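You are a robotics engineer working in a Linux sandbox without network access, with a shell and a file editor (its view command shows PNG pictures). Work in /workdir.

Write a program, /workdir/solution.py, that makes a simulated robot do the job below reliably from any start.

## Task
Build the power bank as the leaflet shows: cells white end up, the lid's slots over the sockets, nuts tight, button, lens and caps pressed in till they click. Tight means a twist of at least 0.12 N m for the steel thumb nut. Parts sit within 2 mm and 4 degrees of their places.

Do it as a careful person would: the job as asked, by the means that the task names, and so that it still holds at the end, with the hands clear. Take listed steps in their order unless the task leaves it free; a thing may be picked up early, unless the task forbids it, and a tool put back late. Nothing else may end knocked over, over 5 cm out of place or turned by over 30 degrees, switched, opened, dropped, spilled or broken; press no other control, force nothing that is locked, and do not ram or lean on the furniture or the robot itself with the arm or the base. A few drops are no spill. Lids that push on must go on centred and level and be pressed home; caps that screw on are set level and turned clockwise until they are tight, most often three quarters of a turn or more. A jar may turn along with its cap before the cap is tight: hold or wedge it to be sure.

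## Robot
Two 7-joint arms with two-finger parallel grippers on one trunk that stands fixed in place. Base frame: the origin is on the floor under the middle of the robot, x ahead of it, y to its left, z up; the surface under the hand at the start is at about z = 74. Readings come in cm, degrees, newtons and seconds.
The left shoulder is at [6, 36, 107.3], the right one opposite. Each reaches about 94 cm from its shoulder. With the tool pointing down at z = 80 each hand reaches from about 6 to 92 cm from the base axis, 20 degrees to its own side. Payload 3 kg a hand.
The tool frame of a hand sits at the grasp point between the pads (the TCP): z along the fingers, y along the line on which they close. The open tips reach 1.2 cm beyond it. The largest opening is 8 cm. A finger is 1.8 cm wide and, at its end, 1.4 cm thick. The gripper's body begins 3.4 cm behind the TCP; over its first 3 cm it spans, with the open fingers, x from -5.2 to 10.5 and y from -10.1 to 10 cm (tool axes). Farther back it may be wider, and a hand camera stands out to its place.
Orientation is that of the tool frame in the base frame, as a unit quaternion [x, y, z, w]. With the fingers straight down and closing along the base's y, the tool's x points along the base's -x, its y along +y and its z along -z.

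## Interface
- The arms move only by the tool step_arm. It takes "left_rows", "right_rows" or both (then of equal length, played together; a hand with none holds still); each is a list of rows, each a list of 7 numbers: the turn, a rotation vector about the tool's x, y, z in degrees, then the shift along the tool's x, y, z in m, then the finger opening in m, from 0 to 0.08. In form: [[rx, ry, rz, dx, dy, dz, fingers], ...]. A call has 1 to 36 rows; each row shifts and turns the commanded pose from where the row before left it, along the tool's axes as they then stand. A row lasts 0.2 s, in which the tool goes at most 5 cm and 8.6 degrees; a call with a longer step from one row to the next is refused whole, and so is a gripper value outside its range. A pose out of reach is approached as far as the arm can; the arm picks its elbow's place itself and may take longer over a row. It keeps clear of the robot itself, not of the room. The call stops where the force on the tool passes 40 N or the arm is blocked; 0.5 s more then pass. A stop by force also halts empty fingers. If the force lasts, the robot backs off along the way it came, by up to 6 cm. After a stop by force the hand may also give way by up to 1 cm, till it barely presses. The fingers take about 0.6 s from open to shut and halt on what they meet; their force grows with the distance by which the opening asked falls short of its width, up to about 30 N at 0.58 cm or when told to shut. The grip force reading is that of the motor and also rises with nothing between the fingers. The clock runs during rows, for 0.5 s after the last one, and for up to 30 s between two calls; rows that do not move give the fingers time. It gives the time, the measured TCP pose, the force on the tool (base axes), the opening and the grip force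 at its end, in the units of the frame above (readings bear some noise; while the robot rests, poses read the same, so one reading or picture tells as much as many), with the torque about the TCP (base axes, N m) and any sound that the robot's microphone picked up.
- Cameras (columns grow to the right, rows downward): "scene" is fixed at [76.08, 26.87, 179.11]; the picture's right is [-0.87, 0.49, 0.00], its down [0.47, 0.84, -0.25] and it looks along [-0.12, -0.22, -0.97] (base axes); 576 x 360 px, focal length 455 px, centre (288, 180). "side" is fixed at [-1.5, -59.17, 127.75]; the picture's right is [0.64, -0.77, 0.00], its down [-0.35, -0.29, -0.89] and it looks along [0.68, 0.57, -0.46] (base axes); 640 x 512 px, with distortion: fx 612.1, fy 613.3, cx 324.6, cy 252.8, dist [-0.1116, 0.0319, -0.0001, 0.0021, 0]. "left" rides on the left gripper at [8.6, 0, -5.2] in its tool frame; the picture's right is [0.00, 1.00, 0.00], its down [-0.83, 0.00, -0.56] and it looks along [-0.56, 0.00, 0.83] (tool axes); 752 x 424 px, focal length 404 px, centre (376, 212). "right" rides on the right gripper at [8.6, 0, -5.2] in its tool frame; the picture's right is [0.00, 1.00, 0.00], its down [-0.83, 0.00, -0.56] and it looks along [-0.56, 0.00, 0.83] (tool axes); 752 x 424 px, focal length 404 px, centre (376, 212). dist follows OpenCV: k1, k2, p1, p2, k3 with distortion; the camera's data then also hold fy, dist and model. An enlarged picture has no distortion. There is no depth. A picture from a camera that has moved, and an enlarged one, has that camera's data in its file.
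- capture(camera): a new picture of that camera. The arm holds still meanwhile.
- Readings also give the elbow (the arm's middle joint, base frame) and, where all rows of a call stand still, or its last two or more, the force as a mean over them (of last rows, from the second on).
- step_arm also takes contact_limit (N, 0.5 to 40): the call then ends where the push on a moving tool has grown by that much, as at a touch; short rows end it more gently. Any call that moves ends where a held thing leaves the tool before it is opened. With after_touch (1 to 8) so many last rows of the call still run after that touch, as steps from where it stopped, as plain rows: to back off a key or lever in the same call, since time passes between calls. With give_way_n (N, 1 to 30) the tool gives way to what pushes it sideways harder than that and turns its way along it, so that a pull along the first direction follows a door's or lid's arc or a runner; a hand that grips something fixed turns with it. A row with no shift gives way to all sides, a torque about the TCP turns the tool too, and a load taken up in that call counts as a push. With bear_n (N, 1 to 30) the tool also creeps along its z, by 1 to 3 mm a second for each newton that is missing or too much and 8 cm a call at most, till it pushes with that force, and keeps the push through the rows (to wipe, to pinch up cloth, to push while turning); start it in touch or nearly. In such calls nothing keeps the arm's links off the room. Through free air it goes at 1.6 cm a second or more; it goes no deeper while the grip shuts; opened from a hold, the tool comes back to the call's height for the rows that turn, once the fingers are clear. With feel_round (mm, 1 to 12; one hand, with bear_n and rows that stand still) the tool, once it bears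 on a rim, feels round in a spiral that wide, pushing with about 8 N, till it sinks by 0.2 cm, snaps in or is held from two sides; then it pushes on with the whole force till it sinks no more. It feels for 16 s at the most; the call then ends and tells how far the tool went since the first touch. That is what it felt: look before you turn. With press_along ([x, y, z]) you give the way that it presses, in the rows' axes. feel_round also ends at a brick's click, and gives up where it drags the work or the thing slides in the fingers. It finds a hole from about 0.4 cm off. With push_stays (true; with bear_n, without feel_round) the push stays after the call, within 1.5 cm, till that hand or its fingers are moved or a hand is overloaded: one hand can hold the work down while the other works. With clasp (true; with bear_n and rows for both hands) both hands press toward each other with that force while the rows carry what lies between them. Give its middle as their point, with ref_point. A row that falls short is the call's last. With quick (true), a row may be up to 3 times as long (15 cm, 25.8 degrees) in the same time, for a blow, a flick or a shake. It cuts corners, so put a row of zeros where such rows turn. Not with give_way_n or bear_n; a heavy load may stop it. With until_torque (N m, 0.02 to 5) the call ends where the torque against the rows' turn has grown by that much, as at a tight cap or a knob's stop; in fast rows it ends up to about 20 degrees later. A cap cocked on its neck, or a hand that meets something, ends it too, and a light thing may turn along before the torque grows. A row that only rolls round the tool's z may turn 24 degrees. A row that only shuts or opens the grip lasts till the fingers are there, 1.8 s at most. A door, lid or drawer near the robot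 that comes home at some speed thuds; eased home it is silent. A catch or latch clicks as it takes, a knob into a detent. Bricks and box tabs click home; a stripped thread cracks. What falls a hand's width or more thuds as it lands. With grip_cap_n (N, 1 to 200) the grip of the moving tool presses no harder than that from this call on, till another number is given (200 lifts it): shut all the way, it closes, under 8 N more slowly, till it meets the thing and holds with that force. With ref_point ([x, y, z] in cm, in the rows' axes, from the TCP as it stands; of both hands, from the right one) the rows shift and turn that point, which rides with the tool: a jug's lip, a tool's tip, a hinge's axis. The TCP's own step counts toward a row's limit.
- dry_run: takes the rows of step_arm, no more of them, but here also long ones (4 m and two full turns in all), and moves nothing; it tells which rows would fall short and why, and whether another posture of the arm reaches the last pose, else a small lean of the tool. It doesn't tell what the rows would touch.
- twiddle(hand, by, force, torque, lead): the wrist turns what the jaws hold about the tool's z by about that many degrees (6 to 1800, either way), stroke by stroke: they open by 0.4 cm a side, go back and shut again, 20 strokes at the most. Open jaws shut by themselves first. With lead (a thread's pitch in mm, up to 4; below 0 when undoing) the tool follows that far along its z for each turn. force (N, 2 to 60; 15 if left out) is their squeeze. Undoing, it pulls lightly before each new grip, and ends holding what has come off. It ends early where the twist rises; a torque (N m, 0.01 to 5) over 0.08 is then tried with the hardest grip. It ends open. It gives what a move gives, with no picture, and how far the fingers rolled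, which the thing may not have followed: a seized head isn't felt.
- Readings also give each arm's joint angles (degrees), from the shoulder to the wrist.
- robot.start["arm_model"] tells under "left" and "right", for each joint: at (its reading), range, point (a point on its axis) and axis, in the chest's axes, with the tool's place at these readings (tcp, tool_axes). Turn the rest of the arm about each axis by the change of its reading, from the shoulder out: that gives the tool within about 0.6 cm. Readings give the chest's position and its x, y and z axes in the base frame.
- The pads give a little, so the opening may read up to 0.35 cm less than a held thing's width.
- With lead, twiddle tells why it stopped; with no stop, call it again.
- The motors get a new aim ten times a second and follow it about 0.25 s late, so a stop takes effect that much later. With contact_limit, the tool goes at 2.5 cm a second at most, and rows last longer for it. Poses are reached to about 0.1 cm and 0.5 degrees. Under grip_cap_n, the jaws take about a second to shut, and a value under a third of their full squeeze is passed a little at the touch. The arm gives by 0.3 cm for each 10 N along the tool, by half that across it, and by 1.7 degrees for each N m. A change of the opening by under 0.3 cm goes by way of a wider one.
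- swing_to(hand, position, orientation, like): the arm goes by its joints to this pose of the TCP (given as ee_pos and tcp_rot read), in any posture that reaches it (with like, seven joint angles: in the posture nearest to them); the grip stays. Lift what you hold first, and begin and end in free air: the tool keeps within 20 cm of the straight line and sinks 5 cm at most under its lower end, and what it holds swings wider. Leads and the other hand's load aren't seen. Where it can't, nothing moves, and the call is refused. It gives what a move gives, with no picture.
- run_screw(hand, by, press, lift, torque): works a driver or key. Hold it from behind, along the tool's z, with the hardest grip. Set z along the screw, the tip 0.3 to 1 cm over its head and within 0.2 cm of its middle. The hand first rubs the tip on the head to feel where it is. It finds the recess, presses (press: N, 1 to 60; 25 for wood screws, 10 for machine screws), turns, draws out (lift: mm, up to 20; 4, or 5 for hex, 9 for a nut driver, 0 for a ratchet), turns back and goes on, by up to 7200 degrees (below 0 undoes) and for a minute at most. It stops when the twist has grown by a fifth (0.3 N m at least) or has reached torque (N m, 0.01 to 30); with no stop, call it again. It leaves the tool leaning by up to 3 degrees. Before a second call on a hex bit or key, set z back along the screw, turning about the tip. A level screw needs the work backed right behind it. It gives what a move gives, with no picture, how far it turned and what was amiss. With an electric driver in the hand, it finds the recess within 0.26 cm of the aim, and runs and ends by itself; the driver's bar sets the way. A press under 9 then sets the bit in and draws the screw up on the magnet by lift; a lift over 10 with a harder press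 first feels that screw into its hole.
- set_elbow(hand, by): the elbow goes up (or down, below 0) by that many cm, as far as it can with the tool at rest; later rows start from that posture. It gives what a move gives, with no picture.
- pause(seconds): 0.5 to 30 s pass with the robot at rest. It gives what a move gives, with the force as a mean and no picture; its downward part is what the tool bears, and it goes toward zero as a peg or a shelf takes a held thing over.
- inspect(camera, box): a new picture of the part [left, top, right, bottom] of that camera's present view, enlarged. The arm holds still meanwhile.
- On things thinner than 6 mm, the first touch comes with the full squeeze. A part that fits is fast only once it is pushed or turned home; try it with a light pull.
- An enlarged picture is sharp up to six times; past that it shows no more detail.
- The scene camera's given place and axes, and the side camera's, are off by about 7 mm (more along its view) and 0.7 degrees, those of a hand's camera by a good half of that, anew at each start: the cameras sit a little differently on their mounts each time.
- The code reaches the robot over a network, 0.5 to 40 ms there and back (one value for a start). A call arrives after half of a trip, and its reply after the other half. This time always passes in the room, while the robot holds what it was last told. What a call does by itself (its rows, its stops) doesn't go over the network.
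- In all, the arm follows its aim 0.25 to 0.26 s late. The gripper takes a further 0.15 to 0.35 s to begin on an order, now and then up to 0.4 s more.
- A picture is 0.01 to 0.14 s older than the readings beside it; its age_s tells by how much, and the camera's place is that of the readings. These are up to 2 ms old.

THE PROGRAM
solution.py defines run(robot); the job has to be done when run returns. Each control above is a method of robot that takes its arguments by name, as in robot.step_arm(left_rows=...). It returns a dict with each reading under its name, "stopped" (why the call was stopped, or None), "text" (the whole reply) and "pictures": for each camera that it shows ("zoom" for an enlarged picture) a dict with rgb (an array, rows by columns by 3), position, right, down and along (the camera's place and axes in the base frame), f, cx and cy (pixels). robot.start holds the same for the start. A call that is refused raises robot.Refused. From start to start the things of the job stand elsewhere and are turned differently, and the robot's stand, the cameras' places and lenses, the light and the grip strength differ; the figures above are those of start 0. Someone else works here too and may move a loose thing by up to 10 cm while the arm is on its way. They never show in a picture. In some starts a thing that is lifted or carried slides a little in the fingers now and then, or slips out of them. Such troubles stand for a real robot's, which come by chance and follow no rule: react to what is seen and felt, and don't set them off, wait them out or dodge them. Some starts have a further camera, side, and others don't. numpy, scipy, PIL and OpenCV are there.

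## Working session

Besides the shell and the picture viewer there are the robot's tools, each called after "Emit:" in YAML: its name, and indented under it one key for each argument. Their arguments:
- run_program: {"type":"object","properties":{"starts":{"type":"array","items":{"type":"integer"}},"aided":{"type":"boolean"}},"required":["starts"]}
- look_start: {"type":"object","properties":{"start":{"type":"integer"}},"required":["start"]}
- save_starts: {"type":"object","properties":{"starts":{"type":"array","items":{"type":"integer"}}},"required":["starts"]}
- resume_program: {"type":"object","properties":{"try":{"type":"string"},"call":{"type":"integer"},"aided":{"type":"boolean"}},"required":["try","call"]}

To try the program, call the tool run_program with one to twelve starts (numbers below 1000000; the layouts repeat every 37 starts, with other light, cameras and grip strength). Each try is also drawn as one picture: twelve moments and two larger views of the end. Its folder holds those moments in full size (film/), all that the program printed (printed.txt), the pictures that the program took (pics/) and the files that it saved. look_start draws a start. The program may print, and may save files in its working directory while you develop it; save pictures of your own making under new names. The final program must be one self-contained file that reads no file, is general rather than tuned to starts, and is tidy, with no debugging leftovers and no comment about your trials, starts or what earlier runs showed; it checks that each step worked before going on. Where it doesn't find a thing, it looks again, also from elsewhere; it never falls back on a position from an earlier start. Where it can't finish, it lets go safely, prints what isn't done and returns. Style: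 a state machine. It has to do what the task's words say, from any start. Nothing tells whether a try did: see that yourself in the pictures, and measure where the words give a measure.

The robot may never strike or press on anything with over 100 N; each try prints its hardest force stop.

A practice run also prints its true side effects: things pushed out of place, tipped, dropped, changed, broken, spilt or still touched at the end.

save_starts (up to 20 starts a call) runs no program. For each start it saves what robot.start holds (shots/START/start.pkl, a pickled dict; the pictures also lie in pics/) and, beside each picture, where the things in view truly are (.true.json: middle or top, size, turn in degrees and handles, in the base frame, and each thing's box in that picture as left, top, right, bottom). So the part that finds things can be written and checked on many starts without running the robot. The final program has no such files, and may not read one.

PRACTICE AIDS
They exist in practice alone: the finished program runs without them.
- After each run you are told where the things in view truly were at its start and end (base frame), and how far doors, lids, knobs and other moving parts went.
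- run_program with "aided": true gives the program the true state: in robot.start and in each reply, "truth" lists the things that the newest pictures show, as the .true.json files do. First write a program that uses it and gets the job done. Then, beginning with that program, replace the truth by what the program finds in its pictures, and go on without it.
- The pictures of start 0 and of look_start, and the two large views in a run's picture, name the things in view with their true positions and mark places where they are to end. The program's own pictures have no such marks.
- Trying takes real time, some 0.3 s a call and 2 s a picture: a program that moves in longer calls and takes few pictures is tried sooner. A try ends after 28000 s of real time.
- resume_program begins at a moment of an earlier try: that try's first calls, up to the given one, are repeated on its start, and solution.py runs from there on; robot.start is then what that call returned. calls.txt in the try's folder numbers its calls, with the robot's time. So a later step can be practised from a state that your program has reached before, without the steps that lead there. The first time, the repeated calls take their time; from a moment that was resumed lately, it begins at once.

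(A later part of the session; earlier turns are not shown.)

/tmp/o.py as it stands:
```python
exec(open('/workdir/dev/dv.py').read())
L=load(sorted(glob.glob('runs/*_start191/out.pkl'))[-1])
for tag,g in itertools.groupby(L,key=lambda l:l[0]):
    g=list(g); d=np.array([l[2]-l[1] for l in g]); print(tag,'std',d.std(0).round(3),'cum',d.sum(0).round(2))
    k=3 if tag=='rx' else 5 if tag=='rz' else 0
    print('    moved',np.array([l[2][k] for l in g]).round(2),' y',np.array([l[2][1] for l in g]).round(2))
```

Emit:
run_program:
  starts: [327,328,329,330,331,332,333,334]
  aided: true

```text
start 327: the program ran to its end; ended at 3339 s after 2034 calls; force stops 0; side effects: none; picture: runs/052_start327/film.png
truly, at the start (base frame, cm): lithium cell middle [51.2, 9.4, 77.2], turned -27.0 degrees; lithium cell middle [63.1, 19.7, 77.6], turned -35.0 degrees; lithium cell middle [63.7, 15.3, 77.6], turned 12.0 degrees; lithium cell middle [64.4, 11.0, 77.6], turned 59.0 degrees; lithium cell middle [70.4, 26.3, 77.2], turned -162.0 degrees; lithium cell middle [67.8, 20.4, 77.6], turned 153.0 degrees; lithium cell middle [68.5, 16.0, 77.6], turned -160.0 degrees; lithium cell middle [71.7, 1.3, 77.2], turned -132.0 degrees; upright charging board middle [76.2, -27.0, 77.4], turned -90.0 degrees; contact bar middle [59.4, -48.5, 75.7], turned 29.0 degrees; contact bar middle [79.6, -2.4, 74.4], turned 77.0 degrees; socket board middle [67.5, -27.0, 76.7], turned -90.0 degrees; aluminium sleeve middle [85.7, 18.1, 77.9], turned 137.0 degrees; power bank lid middle [74.5, -41.0, 76.5], turned -90.0 degrees; steel thumb nut middle [73.1, -29.6, 76.0], turned -71.0 degrees; steel thumb nut middle [54.5, -37.7, 74.9], turned -86.0 degrees
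truly, at the end (base frame, cm): lithium cell middle [70.7, -6.9, 78.3], turned -118.0 degrees; lithium cell middle [67.4, -8.9, 78.3], turned -42.0 degrees; lithium cell middle [70.6, -11.1, 78.3], turned 33.0 degrees; lithium cell middle [70.6, -13.2, 78.3], turned 6.0 degrees; lithium cell middle [70.6, -9.0, 78.3], turned 167.0 degrees; lithium cell middle [67.4, -6.8, 78.3], turned -155.0 degrees; lithium cell middle [67.3, -13.1, 78.3], turned -108.0 degrees; lithium cell middle [67.4, -11.0, 78.3], turned 101.0 degrees; upright charging board middle [69.0, -10.0, 78.1], turned -91.0 degrees; contact bar middle [67.4, -10.0, 81.4], turned -91.0 degrees; contact bar middle [70.7, -10.0, 81.4], turned 90.0 degrees; socket board middle [69.0, -10.0, 82.4], turned -90.0 degrees; aluminium sleeve middle [69.0, -10.0, 79.0], turned 90.0 degrees; power bank lid middle [69.0, -10.0, 83.2], turned -90.0 degrees; steel thumb nut middle [70.0, -10.8, 84.2], turned -50.0 degrees; steel thumb nut middle [69.0, -6.2, 84.2], turned -164.0 degrees
oom(part.skin, 1.2 + part.leeway))
                 ~~~~~~~~~^^^^^^^^^^^^^^^^^^^^^^^^^^^^^^
  File "solution.py", line 907, in zoom
    return self.picture(np.r_[middle - half, middle + half])
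           ~~~~~~~~~~~~^^^^^^^^^^^^^^^^^^^^^^^^^^^^^^^^^^^^^
  File "solution.py", line 2748, in _picture2
    v=_pic2(self,box); RECENT.append(v); del RECENT[:-4]; return v
  File "solution.py", line 2607, in _picture
    v=_pic(self,box); v.width=self.width; return v
  File "solution.py", line 897, in picture
    picture = self.rig.robot.inspect(camera=self.name, box=[int(b) for b in box])["pictures"]["zoom"]
              ~~~~~~~~~~~~~~~~~~~~~~^^^^^^^^^^^^^^^^^^^^^^^^^^^^^^^^^^^^^^^^^^^^^
  File "solution.py", line 2678, in f
    if time.time()-T0>CUT*60: raise TimeoutError('real-time cut-off')
                              ^^^^^^^^^^^^^^^^^^^^^^^^^^^^^^^^^^^^^^^
TimeoutError: real-time cut-off

3339s calls 2034 cpu 862 MB 450; #166 the left hand was stopped on its way: stopped in row 9 (left hand): the hel; #491 the right hand was stopped on its way: the held thing left the tool; #710 the right hand was stopped on its way: stopped in row 7 (right hand): the h; #832 the right hand was stopped on its way: stopped in row 20 (right hand): the ; #960 the socket board lies otherwise than it was thought to; #997 the left hand was stopped on its way: the held thing left the tool; #1103 the right hand was stopped on its way: the held thing left the tool; #1249 the nut didn't come along: stopped in row 4 (right hand): the held thing le

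start 328: the program ran to its end; ended at 1752 s after 1090 calls; force stops 0; side effects: none; picture: runs/052_start328/film.png
truly, at the start (base frame, cm): lithium cell middle [45.8, 17.4, 77.2], turned 51.0 degrees; lithium cell middle [61.4, 20.9, 77.6], turned -42.0 degrees; lithium cell middle [54.8, 16.4, 77.2], turned 145.0 degrees; lithium cell middle [45.7, -4.3, 77.2], turned -141.0 degrees; lithium cell middle [55.0, 24.8, 77.2], turned -56.0 degrees; lithium cell middle [66.2, 20.9, 77.6], turned 146.0 degrees; lithium cell middle [66.2, 16.5, 77.6], turned -167.0 degrees; lithium cell middle [78.0, 3.9, 77.2], turned -134.0 degrees; upright charging board middle [76.2, -22.0, 77.4], turned -90.0 degrees; contact bar middle [78.8, -4.9, 74.4], turned 35.0 degrees; contact bar middle [57.1, -53.3, 74.4], turned -162.0 degrees; socket board middle [67.5, -22.0, 76.7], turned -90.0 degrees; aluminium sleeve middle [78.9, 22.6, 77.9], turned 105.0 degrees; power bank lid middle [74.5, -36.0, 76.5], turned -90.0 degrees; steel thumb nut middle [53.2, -14.5, 74.6], turned 140.0 degrees; steel thumb nut middle [76.5, -47.4, 74.6], turned 43.0 degrees
truly, at the end (base frame, cm): lithium cell middle [70.7, -6.1, 78.3], turned 34.0 degrees; lithium cell middle [67.3, -8.1, 78.3], turned 1.0 degrees; lithium cell middle [70.6, -8.2, 78.3], turned 84.0 degrees; lithium cell middle [70.7, -4.0, 78.3], turned -143.0 degrees; lithium cell middle [70.7, -1.9, 78.3], turned -28.0 degrees; lithium cell middle [67.4, -1.9, 78.3], turned 44.0 degrees; lithium cell middle [67.4, -3.9, 78.3], turned 176.0 degrees; lithium cell middle [67.4, -6.0, 78.3], turned -178.0 degrees; upright charging board middle [69.1, -5.0, 78.1], turned -91.0 degrees; contact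 bar middle [67.4, -5.0, 81.4], turned -91.0 degrees; contact bar middle [70.7, -5.1, 81.4], turned -91.0 degrees; socket board middle [69.0, -5.0, 82.4], turned -91.0 degrees; aluminium sleeve middle [69.0, -5.0, 79.0], turned 89.0 degrees; power bank lid middle [69.0, -5.0, 83.2], turned -91.0 degrees; steel thumb nut middle [69.0, -1.2, 84.2], turned 120.0 degrees; steel thumb nut middle [69.0, -8.8, 84.2], turned 51.0 degrees
The power bank is built.
judge
1752s calls 1089 cpu 98 MB 406; #187 the right hand was stopped on its way: stopped in row 9 (right hand): the h; #507 the right hand was stopped on its way: the held thing left the tool; #640 the right hand was stopped on its way: the held thing left the tool; #846 the right hand doesn't get to [52. -3. 92.]; #914 the right hand was stopped on its way: the held thing left the tool

start 329: the program ran to its end; ended at 1811 s after 1053 calls; force stops 0; side effects: none; picture: runs/052_start329/film.png
truly, at the start (base frame, cm): lithium cell middle [45.1, 25.5, 77.2], turned 84.0 degrees; lithium cell middle [52.7, 18.5, 77.2], turned 20.0 degrees; lithium cell middle [59.6, 13.2, 77.6], turned 6.0 degrees; lithium cell middle [59.7, 8.8, 77.6], turned 53.0 degrees; lithium cell middle [76.8, 17.9, 77.2], turned -79.0 degrees; lithium cell middle [74.3, 6.5, 77.2], turned -83.0 degrees; lithium cell middle [64.4, 13.3, 77.6], turned -166.0 degrees; lithium cell middle [53.7, -5.1, 77.2], turned 57.0 degrees; upright charging board middle [81.3, -26.8, 77.4], turned -96.0 degrees; contact bar middle [71.3, -50.4, 75.2], turned 109.0 degrees; contact bar middle [41.3, -26.1, 74.4], turned -71.0 degrees; socket board middle [72.7, -26.0, 76.7], turned -96.0 degrees; aluminium sleeve middle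 [83.8, 27.6, 77.9], turned 34.0 degrees; power bank lid middle [78.2, -40.6, 76.5], turned -96.0 degrees; steel thumb nut middle [78.3, -8.8, 74.6], turned 35.0 degrees; steel thumb nut middle [60.0, -9.6, 74.6], turned -55.0 degrees
truly, at the end (base frame, cm): lithium cell middle [70.7, -4.0, 78.3], turned 69.0 degrees; lithium cell middle [70.6, -6.1, 78.3], turned 19.0 degrees; lithium cell middle [67.4, -6.0, 78.3], turned -12.0 degrees; lithium cell middle [67.4, -8.2, 78.3], turned -40.0 degrees; lithium cell middle [70.7, -1.9, 78.3], turned -49.0 degrees; lithium cell middle [67.4, -1.8, 78.3], turned -10.0 degrees; lithium cell middle [67.4, -3.9, 78.3], turned -169.0 degrees; lithium cell middle [70.6, -8.2, 78.3], turned 27.0 degrees; upright charging board middle [69.1, -5.0, 78.1], turned -90.0 degrees; contact bar middle [70.6, -5.0, 81.4], turned -91.0 degrees; contact bar middle [67.4, -5.0, 81.4], turned -90.0 degrees; socket board middle [69.0, -5.0, 82.4], turned -91.0 degrees; aluminium sleeve middle [69.0, -5.0, 79.0], turned -90.0 degrees; power bank lid middle [69.0, -5.0, 83.2], turned -91.0 degrees; steel thumb nut middle [69.0, -8.8, 84.2], turned -63.0 degrees; steel thumb nut middle [69.0, -1.2, 84.2], turned -64.0 degrees
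The power bank is built.
judge
1811s calls 1052 cpu 144 MB 374; #369 the right hand was stopped on its way: the held thing left the tool; #495 the right hand was stopped on its way: the held thing left the tool; #551 the right hand didn't get hold of the contact bar; #914 the left hand was stopped on its way: the held thing left the tool

start 330: the program ran to its end; ended at 1922 s after 1180 calls; force stops 0; side effects: none; picture: runs/052_start330/film.png
truly, at the start (base frame, cm): lithium cell middle [55.6, 25.2, 77.2], turned -123.0 degrees; lithium cell middle [56.2, 5.0, 77.2], turned 70.0 degrees; lithium cell middle [59.4, 12.4, 77.2], turned -164.0 degrees; lithium cell middle [54.9, 0.0, 77.2], turned -10.0 degrees; lithium cell middle [74.3, 26.1, 77.2], turned -51.0 degrees; lithium cell middle [76.1, 14.7, 77.2], turned -115.0 degrees; lithium cell middle [71.3, 9.3, 77.6], turned -179.0 degrees; lithium cell middle [56.9, -6.3, 77.2], turned 94.0 degrees; upright charging board middle [80.9, -29.0, 77.4], turned -93.0 degrees; contact bar middle [41.6, -36.3, 74.4], turned -97.0 degrees; contact bar middle [42.7, -17.2, 74.4], turned 105.0 degrees; socket board middle [72.3, -28.6, 76.7], turned -93.0 degrees; aluminium sleeve middle [48.7, 16.1, 77.9], turned 102.0 degrees; power bank lid middle [78.7, -42.9, 76.5], turned -93.0 degrees; steel thumb nut middle [64.2, -0.8, 74.6], turned 12.0 degrees; steel thumb nut middle [57.6, -55.5, 74.6], turned -45.0 degrees
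truly, at the end (base frame, cm): lithium cell middle [67.4, -6.9, 78.3], turned 133.0 degrees; lithium cell middle [70.7, -9.0, 78.3], turned 73.0 degrees; lithium cell middle [70.6, -13.2, 78.3], turned 136.0 degrees; lithium cell middle [70.6, -11.1, 78.3], turned 5.0 degrees; lithium cell middle [67.3, -11.1, 78.3], turned -49.0 degrees; lithium cell middle [67.3, -13.1, 78.3], turned -40.0 degrees; lithium cell middle [67.4, -9.0, 78.3], turned 177.0 degrees; lithium cell middle [70.7, -6.9, 78.3], turned 19.0 degrees; upright charging board middle [69.0, -10.0, 78.1], turned -91.0 degrees; contact bar middle [67.3, -10.0, 81.4], turned -91.0 degrees; contact bar middle [70.6, -10.0, 81.4], turned 89.0 degrees; socket board middle [69.0, -10.0, 82.4], turned -91.0 degrees; aluminium sleeve middle [69.0, -10.0, 79.0], turned 89.0 degrees; power bank lid middle [69.0, -10.0, 83.2], turned -91.0 degrees; steel thumb nut middle [69.0, -13.8, 84.2], turned 168.0 degrees; steel thumb nut middle [69.0, -6.2, 84.2], turned -32.0 degrees
The power bank is built.
judge
1922s calls 1179 cpu 140 MB 421; #289 the left hand was stopped on its way: the held thing left the tool; #603 the right hand was stopped on its way: the held thing left the tool; #645 the sleeve is not where it was seen; #872 the left hand doesn't get to [52. -0. 93.]; #875 the left hand doesn't get to [52. -0. 94.]; #877 the left hand doesn't get to [52. -0. 92.]; #880 the left hand doesn't get to [52. -0. 95.]; #883 the left hand doesn't get to [52. -0. 96.]

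start 331: the program ran to its end; ended at 1059 s after 909 calls; force stops 0; side effects: none; picture: runs/052_start331/film.png
truly, at the start (base frame, cm): lithium cell middle [75.7, 39.4, 77.2], turned 52.0 degrees; lithium cell middle [59.4, 22.0, 77.2], turned 23.0 degrees; lithium cell middle [66.9, 22.4, 77.6], turned 10.0 degrees; lithium cell middle [63.0, 7.6, 77.2], turned -163.0 degrees; lithium cell middle [86.0, 34.0, 77.2], turned 163.0 degrees; lithium cell middle [71.2, 27.3, 77.6], turned 151.0 degrees; lithium cell middle [71.7, 22.9, 77.6], turned -162.0 degrees; lithium cell middle [68.5, 11.1, 77.2], turned 72.0 degrees; upright charging board middle [80.4, -15.0, 77.4], turned -90.0 degrees; contact bar middle [44.9, -27.6, 74.4], turned -121.0 degrees; contact bar middle [57.3, -14.3, 75.3], turned 175.0 degrees; socket board middle [71.7, -15.1, 76.7], turned -90.0 degrees; aluminium sleeve middle [83.1, 23.3, 77.9], turned 18.0 degrees; power bank lid middle [78.8, -29.1, 76.5], turned -90.0 degrees; steel thumb nut middle [54.7, -4.7, 74.6], turned -18.0 degrees; steel thumb nut middle [62.9, -0.1, 74.6], turned -30.0 degrees
truly, at the end (base frame, cm): lithium cell middle [75.7, 3.2, 78.3], turned 67.0 degrees; lithium cell middle [75.6, 1.1, 78.3], turned -7.0 degrees; lithium cell middle [72.4, 1.1, 78.3], turned -11.0 degrees; lithium cell middle [75.7, -3.1, 78.3], turned 137.0 degrees; lithium cell middle [72.4, -1.0, 78.3], turned 87.0 degrees; lithium cell middle [72.4, -3.2, 78.3], turned -170.0 degrees; lithium cell middle [72.4, 3.2, 78.3], turned -108.0 degrees; lithium cell middle [75.7, -1.0, 78.3], turned 41.0 degrees; upright charging board middle [74.1, 0.0, 78.1], turned -90.0 degrees; contact bar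 middle [75.7, 0.1, 81.4], turned -90.0 degrees; contact bar middle [72.4, 0.0, 81.4], turned -90.0 degrees; socket board middle [74.1, 0.0, 82.4], turned -90.0 degrees; aluminium sleeve middle [74.0, 0.1, 79.0], turned -90.0 degrees; power bank lid middle [82.4, -2.3, 74.3], turned -79.0 degrees; steel thumb nut middle [54.7, -4.7, 74.6], turned -18.0 degrees; steel thumb nut middle [62.9, -0.1, 74.6], turned -30.0 degrees
Stopped because there is no way to get the lid to its place. Not put in: 1 x lid, 2 x nut, 1 x button, 1 x lens, 2 x cap.
1059s calls 908 cpu 115 MB 380; #447 the right hand was stopped on its way: the held thing left the tool; #588 the right hand was stopped on its way: the held thing left the tool; #645 the right hand didn't get hold of the lid; #701 the right hand didn't get hold of the lid; #748 there is no way to get the lid to its place; #785 there is no way to get the lid to its place; #824 there is no way to get the lid to its place; #863 there is no way to get the lid to its place

start 332: the program ran to its end; ended at 2299 s after 1343 calls; force stops 0; side effects: none; picture: runs/052_start332/film.png
truly, at the start (base frame, cm): lithium cell middle [56.3, 36.4, 77.2], turned 50.0 degrees; lithium cell middle [49.9, 27.0, 77.2], turned 63.0 degrees; lithium cell middle [66.3, 26.6, 77.6], turned -1.0 degrees; lithium cell middle [56.9, 13.0, 77.2], turned -108.0 degrees; lithium cell middle [78.3, 37.3, 77.2], turned 171.0 degrees; lithium cell middle [71.5, 30.6, 77.6], turned 140.0 degrees; lithium cell middle [71.1, 26.2, 77.6], turned -173.0 degrees; lithium cell middle [81.4, 9.9, 77.2], turned -9.0 degrees; upright charging board middle [81.2, -12.0, 77.4], turned -90.0 degrees; contact bar middle [75.4, -39.5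, 74.4], turned 50.0 degrees; contact bar middle [83.4, -2.7, 74.4], turned 8.0 degrees; socket board middle [72.5, -12.0, 76.7], turned -90.0 degrees; aluminium sleeve middle [83.3, 19.0, 77.9], turned 95.0 degrees; power bank lid middle [79.5, -26.0, 76.5], turned -90.0 degrees; steel thumb nut middle [69.7, -22.1, 76.0], turned 143.0 degrees; steel thumb nut middle [65.3, 15.8, 74.6], turned 36.0 degrees
truly, at the end (base frame, cm): lithium cell middle [75.6, 6.0, 78.3], turned 7.0 degrees; lithium cell middle [75.6, 3.9, 78.3], turned 34.0 degrees; lithium cell middle [72.4, 3.9, 78.3], turned -25.0 degrees; lithium cell middle [72.3, 8.1, 78.3], turned -32.0 degrees; lithium cell middle [75.7, 1.8, 78.3], turned -145.0 degrees; lithium cell middle [72.4, 1.8, 78.3], turned 176.0 degrees; lithium cell middle [72.4, 6.0, 78.3], turned 164.0 degrees; lithium cell middle [75.6, 8.1, 78.3], turned 70.0 degrees; upright charging board middle [73.9, 4.9, 78.1], turned -90.0 degrees; contact bar middle [72.4, 4.9, 81.4], turned 90.0 degrees; contact bar middle [75.6, 5.0, 81.4], turned 90.0 degrees; socket board middle [74.0, 5.0, 82.4], turned -90.0 degrees; aluminium sleeve middle [74.0, 5.0, 79.0], turned -89.0 degrees; power bank lid middle [74.0, 4.9, 83.2], turned -89.0 degrees; steel thumb nut middle [74.0, 1.2, 84.2], turned 133.0 degrees; steel thumb nut middle [74.0, 8.8, 84.2], turned 2.0 degrees
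The power bank is built.
judge sle!0,0,1t180
2299s calls 1342 cpu 299 MB 481; #147 the right hand didn't get hold of the contact bar; #425 the right hand was stopped on its way: the held thing left the tool; #584 the right hand was stopped on its way: the held thing left the tool; #696 the socket board is not where it was seen; #752 the socket board lies otherwise than it was thought to; #788 the left hand was stopped on its way: the held thing left the tool; #862 the left hand didn't get hold of the sleeve; #919 the left hand didn't get hold of the sleeve

start 333: the program ran to its end; ended at 1872 s after 1204 calls; force stops 0; side effects: none; picture: runs/052_start333/film.png
truly, at the start (base frame, cm): lithium cell middle [56.5, 39.7, 77.2], turned 61.0 degrees; lithium cell middle [51.1, 18.5, 77.6], turned -53.0 degrees; lithium cell middle [50.4, 14.1, 77.6], turned -6.0 degrees; lithium cell middle [49.6, 9.8, 77.6], turned 41.0 degrees; lithium cell middle [69.9, 34.7, 77.2], turned 99.0 degrees; lithium cell middle [69.1, 23.9, 77.2], turned -17.0 degrees; lithium cell middle [55.1, 13.3, 77.6], turned -178.0 degrees; lithium cell middle [58.2, 2.9, 77.2], turned -129.0 degrees; upright charging board middle [76.2, -12.0, 77.4], turned -90.0 degrees; contact bar middle [60.7, -37.9, 74.4], turned 8.0 degrees; contact bar middle [81.7, -18.2, 74.4], turned 103.0 degrees; socket board middle [67.5, -12.0, 76.7], turned -90.0 degrees; aluminium sleeve middle [77.5, 24.6, 77.9], turned -53.0 degrees; power bank lid middle [74.5, -26.0, 76.5], turned -90.0 degrees; steel thumb nut middle [62.9, 18.7, 74.6], turned 131.0 degrees; steel thumb nut middle [39.2, -23.1, 74.6], turned -148.0 degrees
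truly, at the end (base frame, cm): lithium cell middle [67.3, 4.0, 78.3], turned -65.0 degrees; lithium cell middle [67.3, 1.8, 78.3], turned 1.0 degrees; lithium cell middle [67.4, 8.1, 78.3], turned 63.0 degrees; lithium cell middle [67.4, 6.1, 78.3], turned 18.0 degrees; lithium cell middle [70.7, 8.1, 78.3], turned 113.0 degrees; lithium cell middle [70.7, 6.0, 78.3], turned -77.0 degrees; lithium cell middle [70.6, 3.9, 78.3], turned 161.0 degrees; lithium cell middle [70.6, 1.8, 78.3], turned -54.0 degrees; upright charging board middle [69.1, 5.0, 78.1], turned -91.0 degrees; contact bar middle [70.6, 5.0, 81.4], turned 90.0 degrees; contact bar middle [67.4, 5.0, 81.4], turned 89.0 degrees; socket board middle [69.0, 5.0, 82.4], turned 89.0 degrees; aluminium sleeve middle [69.0, 5.0, 79.0], turned -91.0 degrees; power bank lid middle [69.0, 5.0, 83.2], turned -91.0 degrees; steel thumb nut middle [69.0, 1.2, 84.2], turned 80.0 degrees; steel thumb nut middle [69.0, 8.8, 84.2], turned -157.0 degrees
The power bank is built.
judge
1872s calls 1203 cpu 114 MB 452; #225 the left hand was stopped on its way: the held thing left the tool; #447 the right hand was stopped on its way: stopped in row 26 (right hand): the ; #483 no cell is to be seen; #703 the right hand was stopped on its way: the held thing left the tool; #830 the right hand was stopped on its way: the held thing left the tool; #1130 the right hand was stopped on its way: the held thing left the tool

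start 334: the program ran to its end; ended at 1328 s after 991 calls; force stops 0; side effects: none; picture: runs/052_start334/film.png
truly, at the start (base frame, cm): lithium cell middle [45.3, 18.7, 77.2], turned -35.0 degrees; lithium cell middle [60.6, 20.2, 77.6], turned -43.0 degrees; lithium cell middle [54.8, 18.1, 77.2], turned -36.0 degrees; lithium cell middle [51.4, 7.6, 77.2], turned -117.0 degrees; lithium cell middle [72.0, 23.8, 77.2], turned -160.0 degrees; lithium cell middle [65.4, 20.2, 77.6], turned 145.0 degrees; lithium cell middle [61.2, 3.6, 77.2], turned 47.0 degrees; lithium cell middle [78.4, 0.8, 77.2], turned 165.0 degrees; upright charging board middle [75.1, -23.6, 77.4], turned -91.0 degrees; contact bar middle [58.7, -10.0, 74.4], turned -125.0 degrees; contact bar middle [44.7, -42.0, 74.4], turned 37.0 degrees; socket board middle [66.4, -23.4, 76.7], turned -91.0 degrees; aluminium sleeve middle [82.0, 28.1, 77.9], turned 96.0 degrees; power bank lid middle [73.1, -37.6, 76.5], turned -91.0 degrees; steel thumb nut middle [65.3, -33.5, 76.0], turned -53.0 degrees; steel thumb nut middle [71.8, -20.9, 76.0], turned -58.0 degrees
truly, at the end (base frame, cm): lithium cell middle [70.7, -6.0, 78.3], turned -50.0 degrees; lithium cell middle [67.3, -4.0, 78.3], turned -58.0 degrees; lithium cell middle [70.7, -8.1, 78.3], turned -96.0 degrees; lithium cell middle [70.6, -3.9, 78.3], turned -117.0 degrees; lithium cell middle [67.4, -8.2, 78.3], turned -115.0 degrees; lithium cell middle [67.4, -6.0, 78.3], turned 124.0 degrees; lithium cell middle [67.4, -1.8, 78.3], turned -28.0 degrees; lithium cell middle [70.7, -1.9, 78.3], turned 165.0 degrees; upright charging board middle [69.2, -5.0, 78.8], turned -82.0 degrees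; contact bar middle [58.7, -10.0, 74.4], turned -125.0 degrees; contact bar middle [44.7, -42.0, 74.4], turned 37.0 degrees; socket board middle [66.4, -23.4, 76.7], turned -91.0 degrees; aluminium sleeve middle [82.0, 28.1, 77.9], turned 96.0 degrees; power bank lid middle [73.1, -37.6, 76.5], turned -91.0 degrees; steel thumb nut middle [65.3, -33.5, 76.0], turned -53.0 degrees; steel thumb nut middle [71.8, -20.9, 76.0], turned -58.0 degrees
Stopped because the right hand didn't get hold of the charging board. Not put in: 1 x charging board, 2 x contact bar, 1 x socket board, 1 x sleeve, 1 x lid, 2 x nut, 1 x button, 1 x lens, 2 x cap.
1328s calls 990 cpu 382 MB 480; #352 the left hand was stopped on its way: the held thing left the tool; #503 no cell is to be seen; #554 the right hand was stopped on its way: the held thing left the tool; #640 the left hand didn't get hold of the charging board; #716 there is no way to get the charging board to its place; #782 the right hand didn't get hold of the charging board; #835 there is no way to get the charging board to its place; #871 there is no way to get the charging board to its place
```

```bash
cd /workdir; export OMP_NUM_THREADS=1; dev/ev 052_start333 690 830 | cut -c1-220; dev/ev 052_start332 690 790 | cut -c1-200;  dev/ev 052_start327 830 990 | cut -c1-200
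```

```text
 look#691 place contact bar score 0.95 moved [0.08 -0.06 -0.04 -0.12 -0.78 -0.17]
 route ('socket board', '+z', ([67.48, -11.97, 76.63])) pickRt0y90o6.40^0.00c0.1 > carryRt0y90o6.40^0.70c1.9
 look#694 hover socket board score 0.88 moved [0.05 -0.05 -0.01 -0.07 -0.03 0.12]
 route ('socket board', '+z', ([68.99, 4.99, 82.37])) carryRt0y90o6.40^0.71c2.0
 #703 892s step R10 68.60,-0.85,13.53 err[-0.39 -5.84 1.43] F[-0.2 0.2 -0.1] w0.02  INJECTED left the tool
!! SETBACK the right hand was stopped on its way: the held thing left the tool
== #703 892s recover socket board(11)
== #741 909s take_stock socket board(11)
 stock cap+z@45.3,-18.8:0.95 cap+z@56.1,-2.1:0.93 lid+z@74.5,-25.9:0.92 nut+z@39.2,-23.1:0.79 nut+z@62.9,18.7:0.75 butt-z@54.2,-14.0:0.73 lens-z@50.3,-8.4:0.67 slee+z@77.5,24.5:0.57 sock-z@77.9,-3.1:0
 look#750 examine socket board score 0.87 moved [0.03 -0.05 -0.01 0.27 0.13 180. ]
 route ('socket board', '-z', ([77.92, -3.11, 74.43])) pickRt15y-1o5.90^0.00c3.5 > hand_overLt90y7o6.20^0.00c4.9 > carryLt0y-90o6.40^0.70c1.8
 look#753 hover socket board score 1.00 moved [0.01 0.01 -0.02 0. 0.02 -0.01]
 route ('socket board', '-y', ([52. , -2. , 93.2])) hand_overLt90y8o6.20^0.00c4.9 > carryLt0y-90o6.40^0.70c1.8
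 look#767 two socket board score 0.67 moved [-0.01 -0.04 -0.01 0.16 -0.15 -0.5 ]
 as thought 0.61 True in tool [0. -0.01 -0.07 -0.18 -0.5 -0.12]
 route ('socket board', '+z', ([68.99, 4.99, 82.37])) carryLt0y-90o6.40^0.68c1.8
 look#786 hand socket board score 0.75 moved [0.02 -0.03 -0.09 -0.28 -0.12 -0.09]
 look#792 place socket board score 0.67 moved [0. -0.03 -0.05 0.05 0.03 -0.11]
 route ('sleeve', '+z', ([77.51, 24.54, 77.86])) pickLt0y-53o7.37^0.00c0.0 > carryLt0y-90o6.87^0.00c0.8
 look#795 hover sleeve score 0.82 moved [0.01 0.01 0.01 -0.06 0.01 -0.06]
 route ('sleeve', '+z', ([68.99, 4.99, 78.99])) carryLt0y-90o6.87^0.00c0.8
 look#805 hand sleeve score 0.74 moved [0.02 -0.01 0.03 -0.18 -0.08 0.08]
 look#814 place sleeve score 0.92 moved [0.01 0. -0.02 -0.2 0.12 0.11]
 route ('lid', '+z', ([74.52, -25.94, 76.55])) pickRt0y90o7.40^0.00c0.8 > carryRt0y90o7.40^0.00c0.2
 look#822 hover lid score 1.00 moved [-0.01 -0.09 0.01 -0.02 -0.01 0.08]
 route ('lid', '+z', ([68.99, 4.99, 83.24])) carryRt0y90o7.40^0.00c0.2
 #830 1051s step R11 71.89,-11.80,13.57 err[2.9 -16.83 0.67] F[-0. 0. 0.1] w0.0  heard: thud | INJECTED left the tool
!! SETBACK the right hand was stopped on its way: the held thing left the tool
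== #830 1051s recover lid(13)
 look#696 hover socket board score 0.21 moved [0.03 0.01 0. 0.01 0. 0.05]
 look#696 hover socket board score 0.28 moved [-0.01 -0.01 0.01 -0. 0. -1.42]
 look#696 hover socket board score 0.33 moved [-0.05 -0.02 -0. -0.01 0. -0.4 ]
!! SETBACK the socket board is not where it was seen
== #696 932s recover socket board(11)
== #734 950s take_stock socket board(11)
 stock cap+z@66.1,7.7:0.97 lid+z@80.0,-26.1:0.89 cap+z@84.9,-35.5:0.80 butt-z@61.3,0.1:0.68 nut+z@65.3,15.8:0.67 slee+z@83.3,19.0:0.63 lens-z@66.9,-0.7:0.61 nut+z@69.8,-21.9:0.71 sock-z@71.9,-11.7:0.8
 look#743 examine socket board score 0.80 moved [-0.02 0.13 0.02 -0.04 0.08 -179.84]
 look#749 examine nut score 0.99 moved [-0.03 0.04 -0.01 -0.01 -0.03 -0.01]
 route ('socket board', '-z', ([71.9 , -11.61, 75.75])) pickRt0y75o6.40^0.00c0.6 > hand_overLt90y45o6.20^0.00c5.4 > carryLt0y-90o6.40^0.70c1.9
 look#752 hover socket board score 1.00 moved [0.01 -0.1 0.03 0.02 -0.01 -0.11]
!! SETBACK the socket board lies otherwise than it was thought to
 route ('socket board', '+z', ([71.91, -11.71, 76.55])) pickRt0y74o6.40^0.00c1.6 > carryRt0y90o6.40^0.70c3.0
 look#755 hover socket board score 0.96 moved [0.02 0.01 0.01 0.01 -0.01 0. ]
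 route ('socket board', '+z', ([74. , 5. , 82.31])) carryRt0y90o6.40^0.68c2.9
 look#764 hand socket board score 0.92 moved [-0. 0.05 0.04 0.5 -0.73 0.11]
 look#771 place socket board score 0.90 moved [0.06 0.03 -0.03 -0.1 -0.05 0.34]
 route ('sleeve', '+z', ([83.28, 19.01, 77.86])) pickLt1y-85o7.37^0.00c1.8 > carryLt0y-90o6.87^0.00c0.8
 look#779 hover sleeve score 0.77 moved [0.03 -0.06 -0. -0.07 -0.09 -0.01]
 route ('sleeve', '+z', ([74. , 5. , 78.93])) carryLt0y-90o6.87^0.00c0.8
 #788 1048s step L14 73.99,4.94,18.23 err[-0.01 -0.11 0.16] F[0.2 0. 0.1] w0.01  INJECTED left the tool
!! SETBACK the left hand was stopped on its way: the held thing left the tool
== #788 1048s recover sleeve(12)
 route ('contact bar', '+z~24', ([52. , -4. , 75.66])) put_downRt0y74o3.80^0.00c5.0
== #830 1186s put_down contact bar(10)
 #832 1190s step R21 52.26,-4.10,8.42 err[0.27 -0.05 2.76] F[1.2 -0.2 -1. ] w0.95  @row 20: the held thing left the tool
!! SETBACK the right hand was stopped on its way: @row 20: the held thing left the tool
== #832 1190s recover contact bar(10)
== #870 1208s take_stock contact bar(10)
 stock cap+z@81.7,-33.4:0.97 cap-z@60.8,-0.3:0.97 nut+y@54.6,-37.7:0.72 butt-z@42.4,-22.8:0.65 slee+z@85.8,18.1:0.63 sock+z@67.6,-27.1:0.45 lid+z@74.3,-40.2:0.90 cont-z@51.7,-3.5:0.78 nut+z@73.2,-28.6
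 look#879 examine contact bar score 0.98 moved [-0.01 0.02 0.03 -0.05 0.06 -0.01]
 look#890 examine nut score 0.97 moved [-0.08 -0.02 0.01 0.02 0.01 -0. ]
 look#907 examine lens score 0.00 moved None
 look#913 examine lens score 0.95 moved [0. 0.02 0.01 0.02 0. 0. ]
 route ('contact bar', '-z', ([51.72, -3.5 , 74.45])) pickLt0y-96o3.60^0.00c0.6 > hand_overRt90y-0o3.40^0.00c4.6 > carryRt0y90o3.60^0.61c1.6
 look#916 hover contact bar score 1.00 moved [0.03 -0.01 0. 0. -0. -0.16]
 route ('contact bar', '-y', ([52. , -2. , 93.2])) hand_overRt90y0o3.40^0.00c4.6 > carryRt0y90o3.60^0.61c1.6
 look#933 two contact bar score 0.94 moved [0.01 -0.03 -0.01 0.23 -0.27 0.08]
 as thought 0.94 True in tool [-0.03 -0. 0.03 -0.16 0.21 0.3 ]
 route ('contact bar', '+z', ([67.35, -10.01, 81.45])) carryRt0y90o3.60^0.56c1.5
 look#950 hand contact bar score 0.89 moved [0.03 0.02 -0.03 0.18 -0.6 0.04]
 look#957 place contact bar score 0.98 moved [0.12 0.02 -0.01 0. -1.25 -0.17]
 route ('socket board', '+z', ([67.58, -27.06, 76.61])) pickRt0y90o5.90^0.00c0.9 > carryRt0y90o6.40^0.70c1.9
 look#960 hover socket board score 0.49 moved [-0. -0.04 -0. -0.05 -0.01 -1.68]
 look#960 hover socket board score 0.95 moved [-0.02 0.08 0. 0.01 -0. -1.67]
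 look#960 hover socket board score 0.45 moved [-0.07 0.02 0. -0. -0.02 -1.67]
!! SETBACK the socket board lies otherwise than it was thought to
 route ('socket board', '+z', ([67.6 , -26.14, 76.61])) pickRt0y88o6.40^0.00c0.2 > carryRt0y90o6.40^0.70c1.9
 look#963 hover socket board score 0.92 moved [-0. -0.03 -0.01 -0.01 0.02 -0.06]
 route ('socket board', '+z', ([69. , -10.01, 82.34])) carryRt0y90o6.40^0.65c1.8
 look#974 hand socket board score 0.94 moved [0.02 0.03 0.01 0.49 0.26 -0.18]
 look#981 place socket board score 0.91 moved [0.1 -0.01 -0.05 -0. 0.07 0.04]
 route ('sleeve', '+z', ([85.76, 18.08, 77.86])) pickLt15y-43o7.37^0.00c1.9 > carryLt15y-90o6.87^0.00c1.4
 look#989 hover sleeve score 0.77 moved [-0.01 0.04 -0.01 0.09 0.09 -0.08]
```

```bash
cd /workdir; ls; wc -c src/*; ls dev; cat dev/o.py; ls runs 2>/dev/null | tail -5
```

```text
__pycache__
backup
data
dev
pics
runs
shots
solution.py
src
start0
v
  2564 src/a_geometry.py
  8020 src/b_shapes.py
  5892 src/c_models.py
 17811 src/d_vision.py
 10906 src/e_robot.py
 12157 src/f_kinds.py
 16877 src/g_finding.py
  5192 src/h_room.py
 23144 src/i_plan.py
 10159 src/j_looking.py
 23784 src/k_job.py
136506 total
M0.pkl
M1.pkl
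cases.py
dbg.py
dv.py
e1.py
e10.py
e11.py
e12.py
e13.py
e14.py
e15.py
e16.py
e17.py
e18.py
e19.py
e2.py
e20.py
e21.py
e22.py
e23.py
e24.py
e25.py
e3.py
e4.py
e5.py
e6.py
e7.py
e8.py
e9.py
ed.py
ev
grid.py
lg
lib0.py
lk.py
m0.npy
m0b.npy
mk
mkb.py
mock.py
mont.py
o.py
old.py
t1.py
t10.py
t11.py
t12.py
t13.py
t2.py
t20.py
t21.py
t3.py
t4.py
t5.py
t6.py
t7.py
t8.py
t9.py
tany.py
tclose.py
tdrop.py
tfind.py
tp
tplan.py
trest.py
tstock.py
tway.py
x_body.py
x_photo.py
xl.py
C=('carry',)
CUT=75
DROPS={s:[(i,C,t) for i,t in v] for s,v in {
327:[(8,.45),(12,.5),(14,.6)],328:[(11,.5),(13,.5),(18,.5)],329:[(8,.6),(9,.65),(17,.8)],330:[(12,.35),(5,.7),(16,.5)],
331:[(11,.65),(13,.65),(15,.85)],332:[(8,.3),(10,.4),(12,.6)],333:[(2,.5),(11,.3),(13,.3),(19,.85)],334:[(7,.8),(8,.7),(12,.45)]}.items()}
052_start330
052_start331
052_start332
052_start333
052_start334
```

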